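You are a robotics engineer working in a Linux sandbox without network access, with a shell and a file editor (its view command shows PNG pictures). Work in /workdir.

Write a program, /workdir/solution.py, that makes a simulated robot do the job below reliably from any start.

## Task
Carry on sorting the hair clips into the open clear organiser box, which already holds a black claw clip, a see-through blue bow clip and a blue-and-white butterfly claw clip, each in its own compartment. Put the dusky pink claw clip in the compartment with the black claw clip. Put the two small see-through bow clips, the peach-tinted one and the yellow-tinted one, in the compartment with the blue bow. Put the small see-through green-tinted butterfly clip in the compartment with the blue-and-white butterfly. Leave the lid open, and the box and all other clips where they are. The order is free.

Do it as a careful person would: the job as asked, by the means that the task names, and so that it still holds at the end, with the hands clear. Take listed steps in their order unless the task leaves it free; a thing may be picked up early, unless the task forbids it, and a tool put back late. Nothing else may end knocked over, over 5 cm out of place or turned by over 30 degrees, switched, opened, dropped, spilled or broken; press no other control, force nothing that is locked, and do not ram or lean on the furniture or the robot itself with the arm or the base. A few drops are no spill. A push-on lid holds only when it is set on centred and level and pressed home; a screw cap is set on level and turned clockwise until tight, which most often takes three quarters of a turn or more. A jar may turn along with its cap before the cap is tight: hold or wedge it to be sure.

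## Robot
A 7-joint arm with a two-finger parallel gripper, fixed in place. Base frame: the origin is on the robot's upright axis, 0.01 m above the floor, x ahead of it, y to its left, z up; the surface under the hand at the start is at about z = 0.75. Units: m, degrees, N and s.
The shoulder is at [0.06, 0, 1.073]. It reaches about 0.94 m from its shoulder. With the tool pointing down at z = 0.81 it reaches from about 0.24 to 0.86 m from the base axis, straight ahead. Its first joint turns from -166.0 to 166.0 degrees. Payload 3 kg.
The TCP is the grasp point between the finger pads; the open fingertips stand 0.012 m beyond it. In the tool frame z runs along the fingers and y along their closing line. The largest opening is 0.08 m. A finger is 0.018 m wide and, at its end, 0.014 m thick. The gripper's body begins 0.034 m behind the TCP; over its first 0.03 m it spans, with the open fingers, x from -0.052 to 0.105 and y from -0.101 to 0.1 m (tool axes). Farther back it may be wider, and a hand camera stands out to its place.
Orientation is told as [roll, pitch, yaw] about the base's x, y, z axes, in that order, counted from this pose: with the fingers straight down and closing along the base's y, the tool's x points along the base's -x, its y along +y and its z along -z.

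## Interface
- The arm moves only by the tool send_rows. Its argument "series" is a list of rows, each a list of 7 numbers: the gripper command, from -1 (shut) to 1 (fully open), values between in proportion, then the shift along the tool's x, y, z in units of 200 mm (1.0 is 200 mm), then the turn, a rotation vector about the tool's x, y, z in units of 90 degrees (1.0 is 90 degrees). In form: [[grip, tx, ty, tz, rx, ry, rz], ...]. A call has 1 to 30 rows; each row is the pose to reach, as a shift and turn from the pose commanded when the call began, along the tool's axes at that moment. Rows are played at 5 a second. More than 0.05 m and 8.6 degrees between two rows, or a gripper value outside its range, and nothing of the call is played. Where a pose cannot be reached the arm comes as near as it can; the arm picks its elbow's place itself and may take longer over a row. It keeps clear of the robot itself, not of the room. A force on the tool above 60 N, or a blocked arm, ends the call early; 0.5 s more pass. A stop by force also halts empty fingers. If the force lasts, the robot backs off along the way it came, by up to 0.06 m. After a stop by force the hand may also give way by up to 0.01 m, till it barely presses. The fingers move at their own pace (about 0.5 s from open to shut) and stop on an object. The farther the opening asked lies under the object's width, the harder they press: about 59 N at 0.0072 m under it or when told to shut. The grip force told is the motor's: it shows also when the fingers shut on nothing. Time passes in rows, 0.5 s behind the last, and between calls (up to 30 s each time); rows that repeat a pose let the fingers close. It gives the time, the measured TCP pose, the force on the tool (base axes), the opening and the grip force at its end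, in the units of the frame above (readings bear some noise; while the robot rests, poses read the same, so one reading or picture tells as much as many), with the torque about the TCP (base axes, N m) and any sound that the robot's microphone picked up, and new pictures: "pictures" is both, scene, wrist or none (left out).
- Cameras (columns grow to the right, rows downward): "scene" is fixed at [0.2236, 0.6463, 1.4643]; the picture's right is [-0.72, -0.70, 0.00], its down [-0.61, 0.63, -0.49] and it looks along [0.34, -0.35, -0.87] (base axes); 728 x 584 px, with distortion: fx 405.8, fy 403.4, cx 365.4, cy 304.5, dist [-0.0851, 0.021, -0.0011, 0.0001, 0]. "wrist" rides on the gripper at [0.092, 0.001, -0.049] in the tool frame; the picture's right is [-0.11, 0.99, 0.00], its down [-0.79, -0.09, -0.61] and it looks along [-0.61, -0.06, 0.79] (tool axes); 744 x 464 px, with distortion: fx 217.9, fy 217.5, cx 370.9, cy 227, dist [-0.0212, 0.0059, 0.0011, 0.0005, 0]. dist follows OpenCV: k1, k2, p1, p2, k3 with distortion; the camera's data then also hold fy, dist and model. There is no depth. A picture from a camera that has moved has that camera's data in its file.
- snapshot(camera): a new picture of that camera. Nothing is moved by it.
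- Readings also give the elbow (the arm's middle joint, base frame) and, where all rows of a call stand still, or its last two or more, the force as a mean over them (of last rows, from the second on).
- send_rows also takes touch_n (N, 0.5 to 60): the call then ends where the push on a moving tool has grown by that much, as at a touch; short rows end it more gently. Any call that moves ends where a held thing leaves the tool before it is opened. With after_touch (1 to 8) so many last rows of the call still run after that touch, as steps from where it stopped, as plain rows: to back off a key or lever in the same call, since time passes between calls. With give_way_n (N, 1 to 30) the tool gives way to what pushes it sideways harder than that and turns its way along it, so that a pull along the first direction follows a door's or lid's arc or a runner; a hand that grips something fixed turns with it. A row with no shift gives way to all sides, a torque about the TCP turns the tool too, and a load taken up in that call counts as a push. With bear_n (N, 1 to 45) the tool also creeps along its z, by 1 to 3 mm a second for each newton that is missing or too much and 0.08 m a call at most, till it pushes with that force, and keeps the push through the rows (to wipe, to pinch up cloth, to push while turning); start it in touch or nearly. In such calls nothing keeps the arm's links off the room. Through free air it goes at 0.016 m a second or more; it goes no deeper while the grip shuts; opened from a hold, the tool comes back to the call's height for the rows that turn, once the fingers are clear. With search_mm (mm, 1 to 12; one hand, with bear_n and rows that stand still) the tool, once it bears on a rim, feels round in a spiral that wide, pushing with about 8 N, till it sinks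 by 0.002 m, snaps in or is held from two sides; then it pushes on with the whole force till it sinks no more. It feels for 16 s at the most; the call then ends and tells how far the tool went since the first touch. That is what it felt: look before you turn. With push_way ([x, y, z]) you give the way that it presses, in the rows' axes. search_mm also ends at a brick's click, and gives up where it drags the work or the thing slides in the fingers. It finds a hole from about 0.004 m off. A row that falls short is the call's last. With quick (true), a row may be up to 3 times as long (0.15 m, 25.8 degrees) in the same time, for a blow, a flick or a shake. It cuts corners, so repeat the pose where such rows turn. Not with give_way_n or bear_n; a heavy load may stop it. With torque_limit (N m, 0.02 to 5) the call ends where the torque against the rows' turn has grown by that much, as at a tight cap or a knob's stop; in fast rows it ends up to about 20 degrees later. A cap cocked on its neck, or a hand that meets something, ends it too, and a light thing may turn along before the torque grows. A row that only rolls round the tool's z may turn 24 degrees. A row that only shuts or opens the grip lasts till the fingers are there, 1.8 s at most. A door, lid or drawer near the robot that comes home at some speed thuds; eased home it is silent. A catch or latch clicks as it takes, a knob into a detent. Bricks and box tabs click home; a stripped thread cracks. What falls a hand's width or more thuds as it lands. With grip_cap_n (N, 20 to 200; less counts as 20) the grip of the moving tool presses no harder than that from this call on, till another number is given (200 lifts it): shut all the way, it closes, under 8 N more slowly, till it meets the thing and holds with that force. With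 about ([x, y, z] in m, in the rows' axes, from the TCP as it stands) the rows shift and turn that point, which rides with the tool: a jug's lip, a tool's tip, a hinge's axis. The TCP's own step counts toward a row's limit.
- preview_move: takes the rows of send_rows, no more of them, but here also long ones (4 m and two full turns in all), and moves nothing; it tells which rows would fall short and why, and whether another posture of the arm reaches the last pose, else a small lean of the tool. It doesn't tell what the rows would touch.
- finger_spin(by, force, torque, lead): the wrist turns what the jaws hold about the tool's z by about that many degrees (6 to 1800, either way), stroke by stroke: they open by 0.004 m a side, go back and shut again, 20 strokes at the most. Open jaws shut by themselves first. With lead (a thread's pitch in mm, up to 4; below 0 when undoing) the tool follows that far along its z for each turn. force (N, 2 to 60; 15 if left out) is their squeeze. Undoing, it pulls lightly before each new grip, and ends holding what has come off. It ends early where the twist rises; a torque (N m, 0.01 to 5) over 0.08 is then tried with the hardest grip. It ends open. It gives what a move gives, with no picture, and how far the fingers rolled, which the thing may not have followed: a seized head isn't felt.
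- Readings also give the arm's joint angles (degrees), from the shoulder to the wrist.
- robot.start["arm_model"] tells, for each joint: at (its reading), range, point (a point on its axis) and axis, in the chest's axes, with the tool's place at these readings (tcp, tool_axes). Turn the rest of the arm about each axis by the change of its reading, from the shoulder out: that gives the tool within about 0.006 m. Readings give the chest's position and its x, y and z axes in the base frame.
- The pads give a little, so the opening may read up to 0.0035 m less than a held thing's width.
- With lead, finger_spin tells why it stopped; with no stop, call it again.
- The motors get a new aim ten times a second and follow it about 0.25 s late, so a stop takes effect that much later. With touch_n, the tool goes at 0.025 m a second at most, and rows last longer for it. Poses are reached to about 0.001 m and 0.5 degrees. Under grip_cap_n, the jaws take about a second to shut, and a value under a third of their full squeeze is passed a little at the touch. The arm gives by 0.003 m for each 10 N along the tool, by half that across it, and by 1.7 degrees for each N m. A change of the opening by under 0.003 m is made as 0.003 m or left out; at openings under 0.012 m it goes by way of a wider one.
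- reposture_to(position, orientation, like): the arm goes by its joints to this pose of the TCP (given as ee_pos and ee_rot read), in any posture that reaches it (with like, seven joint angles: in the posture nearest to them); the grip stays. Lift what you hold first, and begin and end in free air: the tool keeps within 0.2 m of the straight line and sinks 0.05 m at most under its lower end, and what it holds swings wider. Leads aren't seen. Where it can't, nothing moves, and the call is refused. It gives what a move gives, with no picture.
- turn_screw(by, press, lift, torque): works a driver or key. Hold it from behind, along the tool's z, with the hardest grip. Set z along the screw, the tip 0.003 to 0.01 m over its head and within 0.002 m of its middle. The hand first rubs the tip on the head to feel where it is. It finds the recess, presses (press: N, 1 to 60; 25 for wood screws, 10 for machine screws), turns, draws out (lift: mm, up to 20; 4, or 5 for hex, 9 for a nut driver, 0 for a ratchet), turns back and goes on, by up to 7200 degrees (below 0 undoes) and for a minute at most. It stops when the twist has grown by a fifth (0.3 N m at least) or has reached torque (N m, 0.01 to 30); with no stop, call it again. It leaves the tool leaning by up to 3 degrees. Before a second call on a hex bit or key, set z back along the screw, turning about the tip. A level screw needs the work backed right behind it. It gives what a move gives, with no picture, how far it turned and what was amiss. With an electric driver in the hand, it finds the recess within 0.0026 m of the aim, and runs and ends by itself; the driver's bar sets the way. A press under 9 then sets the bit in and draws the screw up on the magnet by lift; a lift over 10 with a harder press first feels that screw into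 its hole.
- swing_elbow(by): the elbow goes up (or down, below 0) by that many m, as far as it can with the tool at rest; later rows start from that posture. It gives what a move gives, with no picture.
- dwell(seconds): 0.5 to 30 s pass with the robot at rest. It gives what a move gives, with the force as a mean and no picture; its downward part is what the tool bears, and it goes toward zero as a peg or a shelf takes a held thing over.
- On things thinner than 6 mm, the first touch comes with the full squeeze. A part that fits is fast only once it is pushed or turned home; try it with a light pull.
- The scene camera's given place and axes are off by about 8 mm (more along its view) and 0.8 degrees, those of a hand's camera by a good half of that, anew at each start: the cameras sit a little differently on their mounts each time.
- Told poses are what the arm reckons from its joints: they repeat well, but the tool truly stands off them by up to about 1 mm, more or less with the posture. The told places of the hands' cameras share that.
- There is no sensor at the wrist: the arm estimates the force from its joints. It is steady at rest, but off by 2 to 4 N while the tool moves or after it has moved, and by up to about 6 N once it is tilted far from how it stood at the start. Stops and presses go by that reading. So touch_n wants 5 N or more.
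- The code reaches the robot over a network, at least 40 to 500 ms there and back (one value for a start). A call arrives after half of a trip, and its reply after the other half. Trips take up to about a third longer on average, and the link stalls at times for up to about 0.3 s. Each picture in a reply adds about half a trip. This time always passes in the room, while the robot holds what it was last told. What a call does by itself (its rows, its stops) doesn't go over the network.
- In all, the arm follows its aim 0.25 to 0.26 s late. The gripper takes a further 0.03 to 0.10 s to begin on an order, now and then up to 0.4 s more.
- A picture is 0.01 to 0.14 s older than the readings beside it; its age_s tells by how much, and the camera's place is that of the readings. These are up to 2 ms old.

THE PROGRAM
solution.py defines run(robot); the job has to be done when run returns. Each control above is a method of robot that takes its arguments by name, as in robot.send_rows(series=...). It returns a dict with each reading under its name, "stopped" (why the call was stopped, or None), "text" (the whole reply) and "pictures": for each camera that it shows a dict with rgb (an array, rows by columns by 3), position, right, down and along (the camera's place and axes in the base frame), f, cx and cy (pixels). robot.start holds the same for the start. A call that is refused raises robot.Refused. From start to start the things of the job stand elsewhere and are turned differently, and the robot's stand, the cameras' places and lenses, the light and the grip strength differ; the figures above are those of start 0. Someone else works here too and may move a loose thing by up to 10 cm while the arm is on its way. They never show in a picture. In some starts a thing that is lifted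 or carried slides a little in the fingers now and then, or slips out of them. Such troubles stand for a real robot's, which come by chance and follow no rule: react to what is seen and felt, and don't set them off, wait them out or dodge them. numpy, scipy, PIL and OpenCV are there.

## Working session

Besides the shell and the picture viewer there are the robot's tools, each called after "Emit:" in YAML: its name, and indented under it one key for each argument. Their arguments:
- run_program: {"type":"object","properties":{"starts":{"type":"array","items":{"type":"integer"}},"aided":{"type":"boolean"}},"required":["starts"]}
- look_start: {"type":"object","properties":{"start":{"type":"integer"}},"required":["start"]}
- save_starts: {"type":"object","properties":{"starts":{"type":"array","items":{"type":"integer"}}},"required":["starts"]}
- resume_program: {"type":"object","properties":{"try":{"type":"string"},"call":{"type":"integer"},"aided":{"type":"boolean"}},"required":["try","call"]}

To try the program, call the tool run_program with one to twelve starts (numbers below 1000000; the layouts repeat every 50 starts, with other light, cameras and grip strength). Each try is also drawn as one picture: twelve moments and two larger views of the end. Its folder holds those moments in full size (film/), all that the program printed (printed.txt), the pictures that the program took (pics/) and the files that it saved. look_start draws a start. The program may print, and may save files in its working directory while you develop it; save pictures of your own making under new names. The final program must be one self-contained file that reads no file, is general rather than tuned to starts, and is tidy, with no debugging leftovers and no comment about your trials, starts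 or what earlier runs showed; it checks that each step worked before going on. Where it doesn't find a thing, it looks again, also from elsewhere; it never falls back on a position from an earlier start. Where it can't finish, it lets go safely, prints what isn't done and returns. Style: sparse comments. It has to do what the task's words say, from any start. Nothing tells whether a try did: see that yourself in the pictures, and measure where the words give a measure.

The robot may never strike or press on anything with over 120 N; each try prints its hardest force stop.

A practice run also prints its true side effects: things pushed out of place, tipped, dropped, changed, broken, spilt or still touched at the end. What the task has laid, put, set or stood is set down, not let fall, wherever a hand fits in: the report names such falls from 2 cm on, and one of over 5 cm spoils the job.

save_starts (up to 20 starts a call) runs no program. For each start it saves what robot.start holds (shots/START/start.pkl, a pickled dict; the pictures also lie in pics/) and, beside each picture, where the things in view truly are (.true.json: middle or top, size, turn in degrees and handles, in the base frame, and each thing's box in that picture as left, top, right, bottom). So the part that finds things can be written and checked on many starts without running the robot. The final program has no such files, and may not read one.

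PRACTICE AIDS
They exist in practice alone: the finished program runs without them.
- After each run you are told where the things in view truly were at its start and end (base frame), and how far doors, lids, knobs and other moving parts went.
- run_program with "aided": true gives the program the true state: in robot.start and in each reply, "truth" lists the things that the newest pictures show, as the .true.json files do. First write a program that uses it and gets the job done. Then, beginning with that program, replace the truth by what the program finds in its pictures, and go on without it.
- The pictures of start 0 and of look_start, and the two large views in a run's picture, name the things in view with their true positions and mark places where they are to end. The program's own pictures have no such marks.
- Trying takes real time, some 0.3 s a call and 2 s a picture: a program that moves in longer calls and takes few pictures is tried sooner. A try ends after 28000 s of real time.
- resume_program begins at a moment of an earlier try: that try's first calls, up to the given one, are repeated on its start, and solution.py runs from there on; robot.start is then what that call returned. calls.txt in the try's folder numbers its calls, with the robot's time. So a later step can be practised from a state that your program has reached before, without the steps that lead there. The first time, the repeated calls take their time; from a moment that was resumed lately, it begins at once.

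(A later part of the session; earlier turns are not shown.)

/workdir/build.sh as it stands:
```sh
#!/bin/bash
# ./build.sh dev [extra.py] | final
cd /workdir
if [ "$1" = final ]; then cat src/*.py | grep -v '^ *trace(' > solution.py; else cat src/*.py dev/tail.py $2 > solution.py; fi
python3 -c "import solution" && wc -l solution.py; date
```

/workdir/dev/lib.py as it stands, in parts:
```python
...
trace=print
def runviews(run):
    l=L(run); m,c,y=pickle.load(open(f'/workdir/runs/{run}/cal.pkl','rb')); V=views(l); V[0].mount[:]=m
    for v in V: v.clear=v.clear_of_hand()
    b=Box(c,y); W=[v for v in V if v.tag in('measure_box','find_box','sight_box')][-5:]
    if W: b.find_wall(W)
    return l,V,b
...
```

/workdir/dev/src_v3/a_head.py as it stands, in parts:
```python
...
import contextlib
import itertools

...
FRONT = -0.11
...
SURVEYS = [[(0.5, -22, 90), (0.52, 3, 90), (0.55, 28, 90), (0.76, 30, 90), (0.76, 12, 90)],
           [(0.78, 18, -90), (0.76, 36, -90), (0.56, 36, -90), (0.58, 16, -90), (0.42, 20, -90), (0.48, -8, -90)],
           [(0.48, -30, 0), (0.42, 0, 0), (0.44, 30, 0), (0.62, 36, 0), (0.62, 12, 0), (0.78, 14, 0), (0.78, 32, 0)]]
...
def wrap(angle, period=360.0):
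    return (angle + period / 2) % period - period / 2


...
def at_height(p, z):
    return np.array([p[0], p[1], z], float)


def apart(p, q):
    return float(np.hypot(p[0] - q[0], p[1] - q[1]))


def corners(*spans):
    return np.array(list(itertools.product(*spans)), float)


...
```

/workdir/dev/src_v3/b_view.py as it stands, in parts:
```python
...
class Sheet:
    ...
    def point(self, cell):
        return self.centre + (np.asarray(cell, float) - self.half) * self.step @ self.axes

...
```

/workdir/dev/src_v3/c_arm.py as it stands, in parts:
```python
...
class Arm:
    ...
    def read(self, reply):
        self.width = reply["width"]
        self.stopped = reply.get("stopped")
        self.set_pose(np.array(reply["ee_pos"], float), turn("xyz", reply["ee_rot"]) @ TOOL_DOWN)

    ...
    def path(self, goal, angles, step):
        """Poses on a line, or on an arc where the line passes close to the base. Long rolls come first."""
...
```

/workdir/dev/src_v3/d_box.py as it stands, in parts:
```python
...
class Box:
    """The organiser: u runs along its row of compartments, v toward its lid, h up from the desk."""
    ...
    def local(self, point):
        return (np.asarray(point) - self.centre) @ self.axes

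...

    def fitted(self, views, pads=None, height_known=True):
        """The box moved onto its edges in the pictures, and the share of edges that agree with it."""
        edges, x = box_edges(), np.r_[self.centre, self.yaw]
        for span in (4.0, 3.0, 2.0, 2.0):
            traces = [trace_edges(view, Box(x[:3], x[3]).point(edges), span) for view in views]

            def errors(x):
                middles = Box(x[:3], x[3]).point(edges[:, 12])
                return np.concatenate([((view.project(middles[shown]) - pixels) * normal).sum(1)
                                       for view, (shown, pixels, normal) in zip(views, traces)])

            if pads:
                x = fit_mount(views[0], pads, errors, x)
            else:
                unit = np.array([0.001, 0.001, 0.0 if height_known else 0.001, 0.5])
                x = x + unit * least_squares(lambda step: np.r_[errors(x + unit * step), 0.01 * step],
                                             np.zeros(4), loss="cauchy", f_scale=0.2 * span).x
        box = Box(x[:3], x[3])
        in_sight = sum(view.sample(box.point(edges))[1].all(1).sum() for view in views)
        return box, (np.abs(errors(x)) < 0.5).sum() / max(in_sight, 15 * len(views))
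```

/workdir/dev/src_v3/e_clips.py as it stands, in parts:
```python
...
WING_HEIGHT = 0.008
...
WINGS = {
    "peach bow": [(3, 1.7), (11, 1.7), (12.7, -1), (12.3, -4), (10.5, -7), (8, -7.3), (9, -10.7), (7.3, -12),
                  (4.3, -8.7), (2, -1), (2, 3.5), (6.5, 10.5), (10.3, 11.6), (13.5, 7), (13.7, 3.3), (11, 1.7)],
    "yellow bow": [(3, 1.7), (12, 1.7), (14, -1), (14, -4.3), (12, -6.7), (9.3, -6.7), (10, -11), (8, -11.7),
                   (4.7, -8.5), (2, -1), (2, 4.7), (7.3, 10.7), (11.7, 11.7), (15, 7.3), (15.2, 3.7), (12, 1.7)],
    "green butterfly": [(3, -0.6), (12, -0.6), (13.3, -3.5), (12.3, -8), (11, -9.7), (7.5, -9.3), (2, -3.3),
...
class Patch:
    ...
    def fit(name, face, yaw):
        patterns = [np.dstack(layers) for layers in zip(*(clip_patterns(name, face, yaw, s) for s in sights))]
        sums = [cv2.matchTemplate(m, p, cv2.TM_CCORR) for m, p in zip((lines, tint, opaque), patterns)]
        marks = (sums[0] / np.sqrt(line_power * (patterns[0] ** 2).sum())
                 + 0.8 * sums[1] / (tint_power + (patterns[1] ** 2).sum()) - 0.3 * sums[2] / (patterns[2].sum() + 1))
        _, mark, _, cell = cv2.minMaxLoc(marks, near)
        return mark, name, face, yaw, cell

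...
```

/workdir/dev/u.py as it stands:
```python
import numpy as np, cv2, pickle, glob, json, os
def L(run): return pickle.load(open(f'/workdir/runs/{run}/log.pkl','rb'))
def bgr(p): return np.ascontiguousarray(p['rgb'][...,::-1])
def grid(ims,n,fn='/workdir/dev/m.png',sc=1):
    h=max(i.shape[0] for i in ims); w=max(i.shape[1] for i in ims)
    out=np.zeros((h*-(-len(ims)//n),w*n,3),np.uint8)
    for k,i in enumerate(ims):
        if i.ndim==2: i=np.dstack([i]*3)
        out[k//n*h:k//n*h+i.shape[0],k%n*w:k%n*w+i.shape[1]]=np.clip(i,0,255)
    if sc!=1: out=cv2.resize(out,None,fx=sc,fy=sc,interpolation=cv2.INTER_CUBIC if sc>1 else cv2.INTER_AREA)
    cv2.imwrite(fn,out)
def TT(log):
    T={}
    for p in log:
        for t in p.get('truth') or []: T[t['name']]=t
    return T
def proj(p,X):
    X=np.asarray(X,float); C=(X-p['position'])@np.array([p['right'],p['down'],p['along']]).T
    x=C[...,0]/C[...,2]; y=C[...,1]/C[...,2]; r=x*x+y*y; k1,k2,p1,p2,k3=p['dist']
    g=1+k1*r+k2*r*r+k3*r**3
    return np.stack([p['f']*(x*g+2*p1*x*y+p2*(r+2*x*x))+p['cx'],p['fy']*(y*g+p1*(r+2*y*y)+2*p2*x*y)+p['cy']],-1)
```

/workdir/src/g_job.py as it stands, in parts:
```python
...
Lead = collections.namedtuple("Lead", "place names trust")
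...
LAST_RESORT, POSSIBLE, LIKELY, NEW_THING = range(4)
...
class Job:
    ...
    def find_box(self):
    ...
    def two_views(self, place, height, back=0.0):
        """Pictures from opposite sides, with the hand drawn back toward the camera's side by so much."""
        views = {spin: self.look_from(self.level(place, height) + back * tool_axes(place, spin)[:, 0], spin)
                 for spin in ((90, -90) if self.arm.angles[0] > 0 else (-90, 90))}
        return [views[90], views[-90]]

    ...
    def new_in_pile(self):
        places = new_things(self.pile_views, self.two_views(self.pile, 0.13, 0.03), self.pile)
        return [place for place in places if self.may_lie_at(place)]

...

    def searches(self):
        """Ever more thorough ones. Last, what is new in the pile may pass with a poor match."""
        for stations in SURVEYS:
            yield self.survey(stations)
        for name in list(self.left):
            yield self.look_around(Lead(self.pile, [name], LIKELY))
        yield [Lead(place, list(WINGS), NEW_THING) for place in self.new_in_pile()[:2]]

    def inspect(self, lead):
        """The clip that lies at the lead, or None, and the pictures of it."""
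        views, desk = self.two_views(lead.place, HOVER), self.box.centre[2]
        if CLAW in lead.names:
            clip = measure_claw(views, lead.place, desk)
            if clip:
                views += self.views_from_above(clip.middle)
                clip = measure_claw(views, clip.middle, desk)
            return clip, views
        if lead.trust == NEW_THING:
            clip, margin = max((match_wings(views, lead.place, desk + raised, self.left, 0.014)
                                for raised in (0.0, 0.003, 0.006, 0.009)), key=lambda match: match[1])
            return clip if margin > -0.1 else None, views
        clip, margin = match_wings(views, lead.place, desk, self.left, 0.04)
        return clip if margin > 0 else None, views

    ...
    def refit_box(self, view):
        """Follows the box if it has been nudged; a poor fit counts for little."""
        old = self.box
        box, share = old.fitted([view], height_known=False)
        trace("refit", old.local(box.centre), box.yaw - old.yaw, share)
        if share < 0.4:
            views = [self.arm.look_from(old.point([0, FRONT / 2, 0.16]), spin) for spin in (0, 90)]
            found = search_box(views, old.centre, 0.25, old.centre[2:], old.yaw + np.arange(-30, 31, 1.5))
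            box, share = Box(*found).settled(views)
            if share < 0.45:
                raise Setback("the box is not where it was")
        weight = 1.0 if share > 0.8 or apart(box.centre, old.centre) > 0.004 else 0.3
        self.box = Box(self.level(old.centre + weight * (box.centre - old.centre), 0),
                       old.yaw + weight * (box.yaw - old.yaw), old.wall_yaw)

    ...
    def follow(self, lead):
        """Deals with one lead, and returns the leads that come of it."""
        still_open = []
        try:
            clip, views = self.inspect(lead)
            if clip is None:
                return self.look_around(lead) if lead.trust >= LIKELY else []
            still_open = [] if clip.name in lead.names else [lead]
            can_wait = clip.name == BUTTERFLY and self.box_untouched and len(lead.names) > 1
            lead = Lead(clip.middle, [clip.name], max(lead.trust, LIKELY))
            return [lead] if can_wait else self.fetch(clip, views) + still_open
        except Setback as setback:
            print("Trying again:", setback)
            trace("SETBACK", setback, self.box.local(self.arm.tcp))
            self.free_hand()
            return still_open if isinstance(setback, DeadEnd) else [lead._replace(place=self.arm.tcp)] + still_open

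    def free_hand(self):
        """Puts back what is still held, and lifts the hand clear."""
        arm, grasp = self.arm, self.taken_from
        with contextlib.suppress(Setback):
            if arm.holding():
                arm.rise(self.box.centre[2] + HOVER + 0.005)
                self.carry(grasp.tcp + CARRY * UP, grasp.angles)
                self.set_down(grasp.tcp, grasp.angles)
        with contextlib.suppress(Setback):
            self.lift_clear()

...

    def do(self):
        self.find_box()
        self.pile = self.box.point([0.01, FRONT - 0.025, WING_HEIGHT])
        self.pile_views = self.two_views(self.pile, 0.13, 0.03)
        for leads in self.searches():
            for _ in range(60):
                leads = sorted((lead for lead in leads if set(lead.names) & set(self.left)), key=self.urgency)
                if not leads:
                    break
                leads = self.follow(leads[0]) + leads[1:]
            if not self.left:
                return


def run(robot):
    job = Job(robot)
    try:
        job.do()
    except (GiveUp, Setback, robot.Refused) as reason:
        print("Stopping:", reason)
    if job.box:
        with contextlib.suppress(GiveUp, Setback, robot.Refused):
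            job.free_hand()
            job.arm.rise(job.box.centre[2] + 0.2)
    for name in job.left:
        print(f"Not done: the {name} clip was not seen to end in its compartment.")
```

```bash
cd /workdir && cat dev/lib.py | head -40 && cat > dev/t40.py <<'EOF'
import sys,glob,os,time; sys.path.insert(0,'/workdir/dev')
from lib import *
for run in sys.argv[1:]:
    l,V,box=runviews(run)
    idx=[i for i,p in enumerate(l) if p['tag']=='look_in']
    T=lambda i:{t['name']:t for t in l[i]['truth']}['clear organiser box']
    out=[]
    for i in idx:
        t=T(i); yaw=box.yaw+wrap(t['yaw']-box.yaw,180); true=Box(at_height(t['centre'],box.centre[2]),yaw); true=Box(true.point([0,0.0028,0]),yaw)
        for off in ([0,0.009,0],[0.007,-0.003,0],[0,0,0]):
            old=Box(true.point(off),yaw+1)
            b1,s1=old.fitted([V[i]],height_known=False)
            b2,s2=max((Box(old.point([du,dv,0]),old.yaw).fitted([V[i]],height_known=False) for du,dv in ((0,0),(0,.007),(0,-.007),(.007,0),(-.007,0))),key=lambda f:f[1])
            out.append((i,off[1],np.round(true.local(b1.centre)*1e3,1),round(s1,2),np.round(true.local(b2.centre)*1e3,1),round(s2,2)))
    for o in out: print(*o)
EOF
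python3 dev/t40.py 025_start118
```

```text
import glob,sys
sys.path.insert(0,'/workdir/dev')
from u import *
for _f in sorted(glob.glob('/workdir/src/*.py')): exec(compile(open(_f).read(),_f,'exec'))
def views(log):
    m=np.zeros(6); V=[]
    for p in log:
        if p['cam']!='wrist': continue
        v=View(p,p['p'],p['R'],p.get('w',.08),m); v.tag=p['tag']; v.truth={t['name']:t for t in p.get('truth') or []}; V.append(v)
    return V
RUNS=sorted(os.path.basename(d) for d in glob.glob('/workdir/runs/01[12]_*'))
def boxtruth(l):
    T=TT(l); c=np.mean([T[f'organiser box {k} compartment']['top'] for k in('first','third','fifth')],0); yaw=T['organiser box first compartment']['yaw']
    return at_height(c+.01875*heading(yaw),l[0]['touch'][2] if 'touch' in l[0] else c[2]-.003),yaw
def calibrated(run):
    l=L(run); m,c,y=pickle.load(open('/workdir/dev/cal.pkl','rb'))[run]; V=views(l); V[0].mount[:]=m
    for v in V: v.clear=v.clear_of_hand()
    return l,V,Box(c,y)
trace=print
def runviews(run):
    l=L(run); m,c,y=pickle.load(open(f'/workdir/runs/{run}/cal.pkl','rb')); V=views(l); V[0].mount[:]=m
    for v in V: v.clear=v.clear_of_hand()
    b=Box(c,y); W=[v for v in V if v.tag in('measure_box','find_box','sight_box')][-5:]
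    if W: b.find_wall(W)
    return l,V,b
def facepairs(runs=('014_start53','014_start60','014_start62')):
    for run in runs:
        l,V,box=runviews(run); k=0
        while k<len(V)-1:
            if V[k].tag.split()[0] in('lying','fallen','last'):
                name=V[k].tag.split(' ',1)[1]; t=V[k].truth.get(name+' hair clip')
                if t and t['centre'][2]>.5: yield run,k,name,t,V[k:k+2],box
                k+=1
            k+=1
17 0.009 [-0.5  9.1  0.4] 0.64 [-0.6  0.2  0.4] 0.87
17 -0.003 [ 5.8  0.2 -0.2] 0.43 [-0.6  0.1  0.4] 0.87
17 0 [-0.6  0.1  0.4] 0.87 [-0.6  0.1  0.4] 0.87
19 0.009 [-0.6 13.7  0.2] 0.5 [-0.8  0.   0.1] 0.87
19 -0.003 [ 6.   0.  -0.1] 0.48 [-0.8  0.1  0.1] 0.87
19 0 [-0.8  0.   0.1] 0.87 [-0.8  0.   0.1] 0.87
24 0.009 [-0.7 11.7  0.2] 0.77 [-0.9 -0.  -0.2] 0.91
24 -0.003 [ 5.5 -0.1 -0.8] 0.55 [-0.9 -0.1 -0.2] 0.91
24 0 [-0.9 -0.1 -0.3] 0.86 [-0.9 -0.1 -0.3] 0.86
26 0.009 [-1.4 10.6  0.4] 0.52 [-1.5  0.1  0.4] 0.87
26 -0.003 [8.5 0.2 0.1] 0.4 [-1.5  0.1  0.5] 0.87
26 0 [-1.5  0.1  0.5] 0.87 [-1.5  0.1  0.5] 0.87
36 0.009 [-0.7 13.1  1.2] 0.67 [-0.7 13.1  1.2] 0.67
36 -0.003 [-2.3  0.7 -1.1] 0.6 [-2.3  0.7 -1.1] 0.6
36 0 [-0.6  0.3  1.3] 0.6 [-0.6  0.3  1.3] 0.6
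38 0.009 [ 0.3 11.8  2.5] 0.62 [-0.9  1.   1. ] 0.69
38 -0.003 [ 7.3  0.9 -0.3] 0.53 [-0.9  1.3  1. ] 0.69
38 0 [-0.9  1.3  1. ] 0.69 [-0.9  1.3  1. ] 0.69
45 0.009 [-1.4  4.8 -0.1] 0.63 [-1.4  0.1 -0. ] 0.89
45 -0.003 [ 6.4 -0.9  3. ] 0.28 [-1.4 -0.   0. ] 0.89
45 0 [-1.4  0.  -0. ] 0.89 [-1.4  0.  -0. ] 0.89
47 0.009 [-1.2  9.2 -0.5] 0.63 [-1.3  0.1 -0.5] 0.89
47 -0.003 [  1.6   5.3 -14.8] 0.37 [-1.2 -4.2 -0.2] 0.63
47 0 [-1.3  0.  -0.5] 0.89 [-1.3  0.  -0.5] 0.89
```

```bash
cd /workdir && python3 - <<'EOF'
p='src/g_job.py'; s=open(p).read()
s=s.replace('''        box, share = old.fitted([view], height_known=False)
        trace("refit"''','''        box, share = old.nudged(view)
        trace("refit"''')
a=s.index('    def searches(self):'); b=s.index('    def inspect(self, lead):')
s=s[:a]+'''    def searches(self):
        """Ever more thorough ones. Last, what is new in the pile may pass with a poor match."""
        for stations in SURVEYS:
            yield functools.partial(self.survey, stations)
        for name in list(self.left):
            yield functools.partial(self.look_around, Lead(self.pile, [name], LIKELY))
        yield lambda: [Lead(place, list(WINGS), NEW_THING) for place in self.new_in_pile()[:2]]

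'''+s[b:]
s=s.replace('''            print("Trying again:", setback)
            trace("SETBACK", setback, self.box.local(self.arm.tcp))
            self.free_hand()
            return still_open if''','''            self.recover(setback)
            return still_open if''')
s=s.replace('''    def free_hand(self):''','''    def recover(self, setback):
        print("Trying again:", setback)
        trace("SETBACK", setback, self.box.local(self.arm.tcp))
        self.free_hand()

    def free_hand(self):''')
a=s.index('    def do(self):'); b=s.index('def run(robot):')
s=s[:a]+'''    def work_off(self, leads):
        for _ in range(60):
            leads = sorted((lead for lead in leads if set(lead.names) & set(self.left)), key=self.urgency)
            if not leads:
                return
            leads = self.follow(leads[0]) + leads[1:]

    def do(self):
        self.find_box()
        self.pile = self.box.point([0.01, FRONT - 0.025, WING_HEIGHT])
        self.pile_views = self.two_views(self.pile, 0.13, 0.03)
        for search in self.searches():
            try:
                self.work_off(search())
            except Setback as setback:
                self.recover(setback)
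            if not self.left:
                return


'''+s[b:]
open(p,'w').write(s)

p='src/d_box.py'; s=open(p).read()
s=s.replace('''    def fitted(self, views, pads=None, height_known=True):''','''    def nudged(self, view):
        """Like `fitted`, but the box may have slid by about a centimetre."""
        fits = [Box(self.point(nudge), self.yaw).fitted([view], height_known=False)
                for nudge in 0.007 * corners((0, -1, 1), (0, -1, 1), [0])]
        return max(fits, key=lambda fit: fit[1] - 8 * np.linalg.norm(fit[0].centre - self.centre))

    def fitted(self, views, pads=None, height_known=True):''')
open(p,'w').write(s)
EOF
cat > dev/t40.py <<'EOF'
import sys,glob,os,time; sys.path.insert(0,'/workdir/dev')
from lib import *
from multiprocessing import Pool
def one(run):
    l,V,box=runviews(run)
    idx=[i for i,p in enumerate(l) if p['tag']=='look_in']
    out=[]
    for i in idx:
        t={t['name']:t for t in l[i]['truth']}.get('clear organiser box')
        if not t: continue
        yaw=box.yaw+wrap(t['yaw']-box.yaw,180); true=Box(at_height(t['centre'],box.centre[2]),yaw); true=Box(true.point([0,0.0028,0]),yaw)
        old=Box(true.point([.001,.001,0]),yaw+.5); t0=time.process_time()
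        b2,s2=old.nudged(V[i]); dt=time.process_time()-t0; b1,s1=old.fitted([V[i]],height_known=False)
        out.append((run,i,apart(b1.centre,true.centre),s1,apart(b2.centre,true.centre),s2,dt))
    return out
R=[os.path.basename(d) for d in sorted(glob.glob('/workdir/runs/02[45]_*'))]
with Pool(6) as p: O=sum(p.map(one,R),[])
A=np.array([o[2:] for o in O]); print(len(A),A.mean(0),A.max(0))
for o in O:
    if max(o[2],o[4])>.003: print(o[0],o[1],np.round(o[2:],4))
EOF
OMP_NUM_THREADS=1 python3 dev/t40.py; sed -i 's/^import itertools/import functools\nimport itertools/' src/a_head.py; head -12 src/a_head.py
```

```text
162 [8.02952737e-04 8.72065051e-01 8.02997659e-04 8.77143487e-01
 7.27993776e-01] [0.00345275 1.         0.00314414 1.         0.81217349]
025_start58 24 [0.0035 0.625  0.0031 0.625  0.7473]
"""Sort four hair clips into the compartments of the organiser box that hold their like."""
import collections
import contextlib
import functools
import itertools

import cv2
import numpy as np
from scipy import ndimage
from scipy.optimize import least_squares
from scipy.spatial.transform import Rotation
```

```bash
cd /workdir && ./build.sh dev
```

```text
1226 solution.py
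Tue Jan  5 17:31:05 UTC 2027
```

Emit:
run_program:
  starts: [200,201,202,203,204,205,206,207,208,209,210,211]
  aided: true

```text
start 200: the program ran to its end; ended at 399 s after 224 calls; force stops 0; side effects: green butterfly hair clip was let fall 4 cm into its place; picture: runs/026_start200/film.png
truly, at the start (base frame, m): pink claw hair clip middle [0.647, 0.412, 0.756], turned -25.0 degrees; organiser box first compartment top [0.749, 0.305, 0.753], turned -88.0 degrees; peach bow hair clip middle [0.755, 0.561, 0.757], turned -102.0 degrees; organiser box third compartment top [0.752, 0.23, 0.753], turned -88.0 degrees; green butterfly hair clip middle [0.531, 0.542, 0.757], turned -171.0 degrees; organiser box fifth compartment top [0.755, 0.155, 0.753], turned -88.0 degrees; yellow bow hair clip middle [0.715, 0.615, 0.757], turned 143.0 degrees; white plush rabbit middle [0.594, 0.004, 0.767]; silver bow hair clip middle [0.554, 0.109, 0.757], turned 0.0 degrees; pink plush hair clip jaw middle [0.685, 0.02, 0.784], turned to -0.0 degrees (shut 0.0, open 24.0); pink plush hair clip middle [0.689, 0.021, 0.78], turned 3.0 degrees; pink flat hair clip jaw middle [0.63, 0.114, 0.762], turned to -0.0 degrees (shut 0.0, open 26.0); cream spotted bow hair clip middle [0.541, 0.165, 0.759], turned 0.0 degrees; pink flat hair clip middle [0.624, 0.11, 0.757], turned -151.0 degrees; blue flat hair clip middle [0.629, 0.1, 0.751], turned -128.0 degrees; blue flat hair clip jaw middle [0.634, 0.106, 0.756], turned to -0.0 degrees (shut 0.0, open 26.0)
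truly, at the end (base frame, m): pink claw hair clip middle [0.739, 0.303, 0.759], turned 2.0 degrees; organiser box first compartment top [0.748, 0.305, 0.753], turned -87.0 degrees; peach bow hair clip middle [0.743, 0.233, 0.76], turned -169.0 degrees; organiser box third compartment top [0.751, 0.23, 0.753], turned -87.0 degrees; organiser box fifth compartment top [0.755, 0.155, 0.753], turned -87.0 degrees; yellow bow hair clip middle [0.745, 0.231, 0.771], turned 178.0 degrees; pink claw hair clip jaw middle [0.738, 0.306, 0.773], turned to -0.0 degrees (shut 0.0, open 52.0); black claw hair clip jaw middle [0.775, 0.306, 0.768], turned to -0.0 degrees (shut 0.0, open 52.0); black claw hair clip middle [0.773, 0.306, 0.759], turned -87.0 degrees; blue bow hair clip middle [0.77, 0.232, 0.766], turned -94.0 degrees; clear organiser box middle [0.749, 0.211, 0.778], turned -87.0 degrees; yellow box handle middle [0.832, 0.215, 0.781], turned to 0.4 degrees (shut 0.0, open 90.0); organiser box lid middle [0.856, 0.216, 0.782], turned to 194.0 degrees (shut 0.0, open 194.0); blue butterfly claw hair clip jaw middle [0.77, 0.155, 0.777], turned to -0.0 degrees (shut 0.0, open 52.0); frosted flat hair clip jaw middle [0.647, 0.208, 0.756], turned to -0.0 degrees (shut 0.0, open 26.0); black flat hair clip jaw middle [0.612, 0.223, 0.765], turned to -0.0 degrees (shut 0.0, open 26.0)
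truly, parts that move: pink plush hair clip jaw turns from 0 (shut) to 24 (open) degrees: -0 at the start, -0 to -0 on the way, -0 at the end; pink flat hair clip jaw turns from 0 (shut) to 26 (open) degrees: -0 at the start, -0 to -0 on the way, -0 at the end; blue flat hair clip jaw turns from 0 (shut) to 26 (open) degrees: -0 at the start, -0 to -0 on the way, -0 at the end; black flat hair clip jaw turns from 0 (shut) to 26 (open) degrees: -0 at the start, -0 to -0 on the way, -0 at the end; blue butterfly claw hair clip jaw turns from 0 (shut) to 52 (open) degrees: -0 at the start, -0 to -0 on the way, -0 at the end; frosted flat hair clip jaw turns from 0 (shut) to 26 (open) degrees: -0 at the start, -0 to -0 on the way, -0 at the end; yellow box handle turns from 0 (shut) to 90 (open) degrees: 0.3 at the start, 0.3 to 0.4 on the way, 0.4 at the end; organiser box lid turns from 0 (shut) to 194 (open) degrees: 194 at the start, 194 to 194 on the way, 194 at the end
Trying again: the clip has slipped out

start 201: the program ran to its end; ended at 380 s after 212 calls; force stops 0; side effects: none; picture: runs/026_start201/film.png
truly, at the start (base frame, m): pink claw hair clip middle [0.664, 0.307, 0.767], turned -18.0 degrees; organiser box first compartment top [0.78, 0.216, 0.764], turned -101.0 degrees; peach bow hair clip middle [0.493, 0.252, 0.768], turned 25.0 degrees; organiser box third compartment top [0.767, 0.142, 0.764], turned -101.0 degrees; green butterfly hair clip middle [0.48, 0.365, 0.768], turned 174.0 degrees; organiser box fifth compartment top [0.753, 0.068, 0.764], turned -101.0 degrees; yellow bow hair clip middle [0.63, 0.47, 0.768], turned -113.0 degrees; white plush rabbit middle [0.565, -0.086, 0.778]; cotton bud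 tub lid middle [0.617, -0.39, 0.847], turned 164.0 degrees; silver bow hair clip middle [0.471, 0.054, 0.768], turned -20.0 degrees; pink plush hair clip jaw middle [0.657, -0.076, 0.795], turned to -0.0 degrees (shut 0.0, open 24.0); pink plush hair clip middle [0.661, -0.076, 0.791], turned -1.0 degrees; cream spotted bow hair clip middle [0.524, 0.079, 0.77], turned -4.0 degrees; pink plush middle [0.665, -0.066, 0.774]; cotton bud tub middle [0.617, -0.39, 0.805], turned 164.0 degrees; pink flat hair clip jaw middle [0.626, 0.012, 0.773], turned to -0.0 degrees (shut 0.0, open 26.0)
truly, at the end (base frame, m): pink claw hair clip middle [0.773, 0.216, 0.77], turned -19.0 degrees; organiser box first compartment top [0.781, 0.217, 0.764], turned -101.0 degrees; peach bow hair clip middle [0.758, 0.145, 0.771], turned -10.0 degrees; organiser box third compartment top [0.767, 0.143, 0.764], turned -101.0 degrees; green butterfly hair clip middle [0.733, 0.075, 0.771], turned 134.0 degrees; organiser box fifth compartment top [0.752, 0.069, 0.764], turned -101.0 degrees; yellow bow hair clip middle [0.757, 0.139, 0.781], turned 169.0 degrees; pink claw hair clip jaw middle [0.773, 0.219, 0.784], turned to -0.0 degrees (shut 0.0, open 52.0); black claw hair clip jaw middle [0.807, 0.212, 0.779], turned to -0.0 degrees (shut 0.0, open 52.0); black claw hair clip middle [0.805, 0.212, 0.77], turned -101.0 degrees; blue bow hair clip middle [0.784, 0.141, 0.777], turned -106.0 degrees; clear organiser box middle [0.76, 0.125, 0.789], turned -101.0 degrees; yellow box handle middle [0.841, 0.109, 0.792], turned to 0.5 degrees (shut 0.0, open 90.0); organiser box lid middle [0.865, 0.105, 0.793], turned to 194.0 degrees (shut 0.0, open 194.0); blue butterfly claw hair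 clip jaw middle [0.767, 0.066, 0.788], turned to -0.0 degrees (shut 0.0, open 52.0); blue butterfly claw hair clip middle [0.767, 0.066, 0.774], turned -121.0 degrees
truly, parts that move: pink plush hair clip jaw turns from 0 (shut) to 24 (open) degrees: -0 at the start, -0 to -0 on the way, -0 at the end; pink flat hair clip jaw turns from 0 (shut) to 26 (open) degrees: -0 at the start, -0 to -0 on the way, -0 at the end; frosted flat hair clip jaw turns from 0 (shut) to 26 (open) degrees: -0 at the start, -0 to -0 on the way, -0 at the end; black flat hair clip jaw turns from 0 (shut) to 26 (open) degrees: -0 at the start, -0 to -0 on the way, -0 at the end; blue butterfly claw hair clip jaw turns from 0 (shut) to 52 (open) degrees: -0 at the start, -0 to -0 on the way, -0 at the end; yellow box handle turns from 0 (shut) to 90 (open) degrees: 0.3 at the start, 0.3 to 0.5 on the way, 0.5 at the end; organiser box lid turns from 0 (shut) to 194 (open) degrees: 194 at the start, 194 to 194 on the way, 194 at the end; black claw hair clip jaw turns from 0 (shut) to 52 (open) degrees: -0 at the start, -0 to -0 on the way, -0 at the end
Trying again: the fingers shut on nothing
Trying again: the clip does not go in

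start 202: the program ran to its end; ended at 233 s after 147 calls; force stops 0; side effects: green butterfly hair clip was let fall 3 cm into its place; picture: runs/026_start202/film.png
truly, at the start (base frame, m): pink claw hair clip middle [0.688, 0.415, 0.762], turned -27.0 degrees; organiser box first compartment top [0.795, 0.317, 0.759], turned -88.0 degrees; peach bow hair clip middle [0.613, 0.437, 0.763], turned -14.0 degrees; organiser box third compartment top [0.798, 0.242, 0.759], turned -88.0 degrees; green butterfly hair clip middle [0.613, 0.554, 0.763], turned -171.0 degrees; organiser box fifth compartment top [0.8, 0.167, 0.759], turned -88.0 degrees; yellow bow hair clip middle [0.541, 0.505, 0.763], turned 131.0 degrees
truly, at the end (base frame, m): pink claw hair clip middle [0.79, 0.314, 0.773], turned -9.0 degrees; organiser box first compartment top [0.795, 0.317, 0.759], turned -88.0 degrees; peach bow hair clip middle [0.788, 0.24, 0.766], turned -14.0 degrees; organiser box third compartment top [0.797, 0.242, 0.759], turned -88.0 degrees; green butterfly hair clip middle [0.78, 0.169, 0.764], turned 5.0 degrees; organiser box fifth compartment top [0.8, 0.167, 0.759], turned -88.0 degrees; yellow bow hair clip middle [0.796, 0.238, 0.778], turned -177.0 degrees; pink claw hair clip jaw middle [0.783, 0.317, 0.784], turned to -0.0 degrees (shut 0.0, open 52.0); black claw hair clip jaw middle [0.818, 0.317, 0.773], turned to -0.0 degrees (shut 0.0, open 52.0); black claw hair clip middle [0.816, 0.317, 0.765], turned -89.0 degrees; blue bow hair clip middle [0.818, 0.243, 0.772], turned -89.0 degrees; clear organiser box middle [0.795, 0.223, 0.784], turned -88.0 degrees; yellow box handle middle [0.877, 0.225, 0.787], turned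 to 0.4 degrees (shut 0.0, open 90.0); organiser box lid middle [0.902, 0.226, 0.788], turned to 194.0 degrees (shut 0.0, open 194.0); blue butterfly claw hair clip jaw middle [0.815, 0.166, 0.783], turned to -0.0 degrees (shut 0.0, open 52.0); green butterfly hair clip jaw middle [0.78, 0.171, 0.77], turned to -0.0 degrees (shut 0.0, open 24.0)
truly, parts that move: pink flat hair clip jaw turns from 0 (shut) to 26 (open) degrees: -0 at the start, -0 to -0 on the way, -0 at the end; frosted flat hair clip jaw turns from 0 (shut) to 26 (open) degrees: -0 at the start, -0 to -0 on the way, -0 at the end; blue flat hair clip jaw turns from 0 (shut) to 26 (open) degrees: -0 at the start, -0 to -0 on the way, -0 at the end; pink plush hair clip jaw turns from 0 (shut) to 24 (open) degrees: -0 at the start, -0 to -0 on the way, -0 at the end; blue butterfly claw hair clip jaw turns from 0 (shut) to 52 (open) degrees: -0 at the start, -0 to -0 on the way, -0 at the end; yellow box handle turns from 0 (shut) to 90 (open) degrees: 0.3 at the start, 0.3 to 0.4 on the way, 0.4 at the end; organiser box lid turns from 0 (shut) to 194 (open) degrees: 194 at the start, 194 to 194 on the way, 194 at the end; black claw hair clip jaw turns from 0 (shut) to 52 (open) degrees: -0 at the start, -0 to -0 on the way, -0 at the end

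start 203: the program ran to its end; ended at 341 s after 173 calls; force stops 0; side effects: green butterfly hair clip was let fall 3 cm into its place; picture: runs/026_start203/film.png
truly, at the start (base frame, m): pink claw hair clip middle [0.678, 0.3, 0.761], turned -27.0 degrees; organiser box first compartment top [0.748, 0.238, 0.757], turned -92.0 degrees; peach bow hair clip middle [0.616, 0.243, 0.761], turned -9.0 degrees; organiser box third compartment top [0.746, 0.163, 0.757], turned -92.0 degrees; green butterfly hair clip middle [0.459, 0.206, 0.761], turned 113.0 degrees; organiser box fifth compartment top [0.743, 0.088, 0.757], turned -92.0 degrees; yellow bow hair clip middle [0.493, 0.276, 0.761], turned 133.0 degrees; pink bear hair clip middle [0.551, 0.099, 0.762], turned -87.0 degrees; black flat hair clip jaw middle [0.606, 0.143, 0.76], turned to -0.0 degrees (shut 0.0, open 26.0); blue star hair clip middle [0.584, 0.107, 0.761], turned -97.0 degrees; cream spotted bow hair clip middle [0.526, 0.067, 0.763], turned 0.0 degrees; cream spotted bow hair clip jaw middle [0.522, 0.068, 0.757], turned to -0.0 degrees (shut 0.0, open 24.0); blue star hair clip jaw middle [0.584, 0.107, 0.755], turned to -0.0 degrees (shut 0.0, open 24.0); black flat hair clip middle [0.611, 0.137, 0.756], turned -52.0 degrees; pink claw hair clip jaw middle [0.679, 0.303, 0.774], turned to -0.0 degrees (shut 0.0, open 52.0); long pale pink hair clip middle [0.572, 0.08, 0.761], turned 3.0 degrees
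truly, at the end (base frame, m): pink claw hair clip middle [0.739, 0.236, 0.764], turned -8.0 degrees; organiser box first compartment top [0.748, 0.238, 0.757], turned -92.0 degrees; peach bow hair clip middle [0.739, 0.162, 0.764], turned 86.0 degrees; organiser box third compartment top [0.745, 0.163, 0.757], turned -92.0 degrees; green butterfly hair clip middle [0.723, 0.086, 0.764], turned 174.0 degrees; organiser box fifth compartment top [0.743, 0.088, 0.757], turned -92.0 degrees; yellow bow hair clip middle [0.737, 0.164, 0.773], turned -173.0 degrees; pink claw hair clip jaw middle [0.739, 0.239, 0.777], turned to -0.0 degrees (shut 0.0, open 52.0); black claw hair clip jaw middle [0.776, 0.237, 0.772], turned to -0.0 degrees (shut 0.0, open 52.0); black claw hair clip middle [0.773, 0.237, 0.763], turned -94.0 degrees; blue bow hair clip middle [0.764, 0.164, 0.77], turned -100.0 degrees; yellow bow hair clip jaw middle [0.738, 0.16, 0.769], turned to -0.0 degrees (shut 0.0, open 24.0); clear organiser box middle [0.742, 0.144, 0.782], turned -92.0 degrees; yellow box handle middle [0.824, 0.142, 0.786], turned to 0.4 degrees (shut 0.0, open 90.0); organiser box lid middle [0.849, 0.141, 0.786], turned to 194.0 degrees (shut 0.0, open 194.0); blue butterfly claw hair clip jaw middle [0.758, 0.087, 0.781], turned to -0.0 degrees (shut 0.0, open 52.0)
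truly, parts that move: black flat hair clip jaw turns from 0 (shut) to 26 (open) degrees: -0 at the start, -0 to -0 on the way, -0 at the end; cream spotted bow hair clip jaw turns from 0 (shut) to 24 (open) degrees: -0 at the start, -0 to -0 on the way, -0 at the end; blue star hair clip jaw turns from 0 (shut) to 24 (open) degrees: -0 at the start, -0 to -0 on the way, -0 at the end; pink claw hair clip jaw turns from 0 (shut) to 52 (open) degrees: -0 at the start, -0 to -0 on the way, -0 at the end; frosted flat hair clip jaw turns from 0 (shut) to 26 (open) degrees: -0 at the start, -0 to -0 on the way, -0 at the end; blue butterfly claw hair clip jaw turns from 0 (shut) to 52 (open) degrees: -0 at the start, -0 to -0 on the way, -0 at the end; yellow box handle turns from 0 (shut) to 90 (open) degrees: 0.3 at the start, 0.3 to 0.4 on the way, 0.4 at the end; organiser box lid turns from 0 (shut) to 194 (open) degrees: 194 at the start, 194 to 194 on the way, 194 at the end

start 204: the program ran to its end; ended at 481 s after 224 calls; force stops 0; side effects: pink claw hair clip was let fall 4 cm into its place; picture: runs/026_start204/film.png
truly, at the start (base frame, m): pink claw hair clip middle [0.731, 0.358, 0.758], turned -31.0 degrees; organiser box first compartment top [0.76, 0.234, 0.755], turned -80.0 degrees; peach bow hair clip middle [0.647, 0.336, 0.759], turned 176.0 degrees; organiser box third compartment top [0.773, 0.16, 0.755], turned -80.0 degrees; green butterfly hair clip middle [0.738, 0.488, 0.759], turned 5.0 degrees; organiser box fifth compartment top [0.786, 0.086, 0.755], turned -80.0 degrees; yellow bow hair clip middle [0.621, 0.411, 0.759], turned -119.0 degrees
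truly, at the end (base frame, m): pink claw hair clip middle [0.752, 0.234, 0.761], turned 0.0 degrees; organiser box first compartment top [0.761, 0.238, 0.755], turned -81.0 degrees; peach bow hair clip middle [0.764, 0.164, 0.762], turned -145.0 degrees; organiser box third compartment top [0.773, 0.164, 0.755], turned -81.0 degrees; green butterfly hair clip middle [0.76, 0.078, 0.763], turned -1.0 degrees; organiser box fifth compartment top [0.785, 0.09, 0.755], turned -81.0 degrees; yellow bow hair clip middle [0.762, 0.167, 0.773], turned -173.0 degrees; pink claw hair clip jaw middle [0.751, 0.237, 0.775], turned to -0.0 degrees (shut 0.0, open 52.0); black claw hair clip jaw middle [0.792, 0.243, 0.77], turned to -0.0 degrees (shut 0.0, open 52.0); black claw hair clip middle [0.79, 0.242, 0.761], turned -61.0 degrees; blue bow hair clip middle [0.791, 0.168, 0.768], turned -89.0 degrees; clear organiser box middle [0.773, 0.145, 0.78], turned -81.0 degrees; yellow box handle middle [0.855, 0.158, 0.783], turned to 0.3 degrees (shut 0.0, open 90.0); organiser box lid middle [0.879, 0.162, 0.784], turned to 194.0 degrees (shut 0.0, open 194.0); black flat hair clip jaw middle [0.65, 0.189, 0.758], turned to -0.0 degrees (shut 0.0, open 26.0); black flat hair clip middle [0.654, 0.182, 0.753], turned -61.0 degrees
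truly, parts that move: black flat hair clip jaw turns from 0 (shut) to 26 (open) degrees: -0 at the start, -0 to -0 on the way, -0 at the end; frosted flat hair clip jaw turns from 0 (shut) to 26 (open) degrees: -0 at the start, -0 to -0 on the way, -0 at the end; blue butterfly claw hair clip jaw turns from 0 (shut) to 52 (open) degrees: -0 at the start, -0 to -0 on the way, -0 at the end; yellow box handle turns from 0 (shut) to 90 (open) degrees: 0.3 at the start, 0.3 to 0.3 on the way, 0.3 at the end; organiser box lid turns from 0 (shut) to 194 (open) degrees: 194 at the start, 194 to 194 on the way, 194 at the end; black claw hair clip jaw turns from 0 (shut) to 52 (open) degrees: -0 at the start, -0 to -0 on the way, -0 at the end; organiser box latch turns from 0 (shut) to 100 (open) degrees: 70 at the start, 70 to 70 on the way, 70 at the end; pink flat hair clip jaw turns from 0 (shut) to 26 (open) degrees: -0 at the start, -0 to -0 on the way, -0 at the end
Trying again: the clip has slipped out

start 205: the program ran to its end; ended at 306 s after 164 calls; force stops 0; side effects: none; picture: runs/026_start205/film.png
truly, at the start (base frame, m): pink claw hair clip middle [0.635, 0.38, 0.771], turned -9.0 degrees; organiser box first compartment top [0.71, 0.307, 0.768], turned -81.0 degrees; peach bow hair clip middle [0.47, 0.425, 0.771], turned -74.0 degrees; organiser box third compartment top [0.723, 0.233, 0.768], turned -81.0 degrees; green butterfly hair clip middle [0.499, 0.213, 0.771], turned 1.0 degrees; organiser box fifth compartment top [0.735, 0.159, 0.768], turned -81.0 degrees; yellow bow hair clip middle [0.664, 0.637, 0.771], turned -167.0 degrees; pink bear hair clip middle [0.545, 0.178, 0.772], turned -85.0 degrees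; cream spotted bow hair clip middle [0.521, 0.145, 0.773], turned 4.0 degrees; cream spotted bow hair clip jaw middle [0.517, 0.146, 0.767], turned to -0.0 degrees (shut 0.0, open 24.0); black flat hair clip jaw middle [0.587, 0.206, 0.78], turned to -0.0 degrees (shut 0.0, open 26.0); blue star hair clip middle [0.58, 0.188, 0.771], turned -95.0 degrees; long pale pink hair clip middle [0.566, 0.16, 0.771], turned 5.0 degrees; black flat hair clip middle [0.592, 0.202, 0.775], turned -33.0 degrees; blue star hair clip jaw middle [0.578, 0.188, 0.766], turned to -0.0 degrees (shut 0.0, open 24.0); silver bow hair clip middle [0.498, 0.074, 0.772], turned -82.0 degrees
truly, at the end (base frame, m): pink claw hair clip middle [0.701, 0.304, 0.774], turned 8.0 degrees; organiser box first compartment top [0.71, 0.307, 0.768], turned -81.0 degrees; peach bow hair clip middle [0.716, 0.233, 0.775], turned -137.0 degrees; organiser box third compartment top [0.723, 0.233, 0.768], turned -81.0 degrees; green butterfly hair clip middle [0.718, 0.161, 0.774], turned 15.0 degrees; organiser box fifth compartment top [0.735, 0.159, 0.768], turned -81.0 degrees; yellow bow hair clip middle [0.721, 0.231, 0.785], turned -154.0 degrees; pink claw hair clip jaw middle [0.7, 0.306, 0.787], turned to -0.0 degrees (shut 0.0, open 52.0); black claw hair clip jaw middle [0.736, 0.311, 0.782], turned to -0.0 degrees (shut 0.0, open 52.0); black claw hair clip middle [0.734, 0.311, 0.773], turned -80.0 degrees; blue bow hair clip middle [0.74, 0.237, 0.78], turned -86.0 degrees; clear organiser box middle [0.722, 0.214, 0.792], turned -81.0 degrees; yellow box handle middle [0.804, 0.227, 0.796], turned to 0.4 degrees (shut 0.0, open 90.0); organiser box lid middle [0.829, 0.232, 0.796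], turned to 194.0 degrees (shut 0.0, open 194.0); frosted flat hair clip jaw middle [0.622, 0.211, 0.77], turned to -0.0 degrees (shut 0.0, open 26.0); blue butterfly claw hair clip jaw middle [0.75, 0.161, 0.791], turned to -0.0 degrees (shut 0.0, open 52.0)
truly, parts that move: cream spotted bow hair clip jaw turns from 0 (shut) to 24 (open) degrees: -0 at the start, -0 to -0 on the way, -0 at the end; black flat hair clip jaw turns from 0 (shut) to 26 (open) degrees: -0 at the start, -0 to -0 on the way, -0 at the end; blue star hair clip jaw turns from 0 (shut) to 24 (open) degrees: -0 at the start, -0 to -0 on the way, -0 at the end; blue butterfly claw hair clip jaw turns from 0 (shut) to 52 (open) degrees: -0 at the start, -0 to -0 on the way, -0 at the end; pink flat hair clip jaw turns from 0 (shut) to 26 (open) degrees: -0 at the start, -0 to -0 on the way, -0 at the end; frosted flat hair clip jaw turns from 0 (shut) to 26 (open) degrees: -0 at the start, -0 to -0 on the way, -0 at the end; yellow box handle turns from 0 (shut) to 90 (open) degrees: 0.3 at the start, 0.3 to 0.4 on the way, 0.4 at the end; organiser box lid turns from 0 (shut) to 194 (open) degrees: 194 at the start, 194 to 194 on the way, 194 at the end

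start 206: the program ran to its end; ended at 294 s after 184 calls; force stops 0; side effects: none; picture: runs/026_start206/film.png
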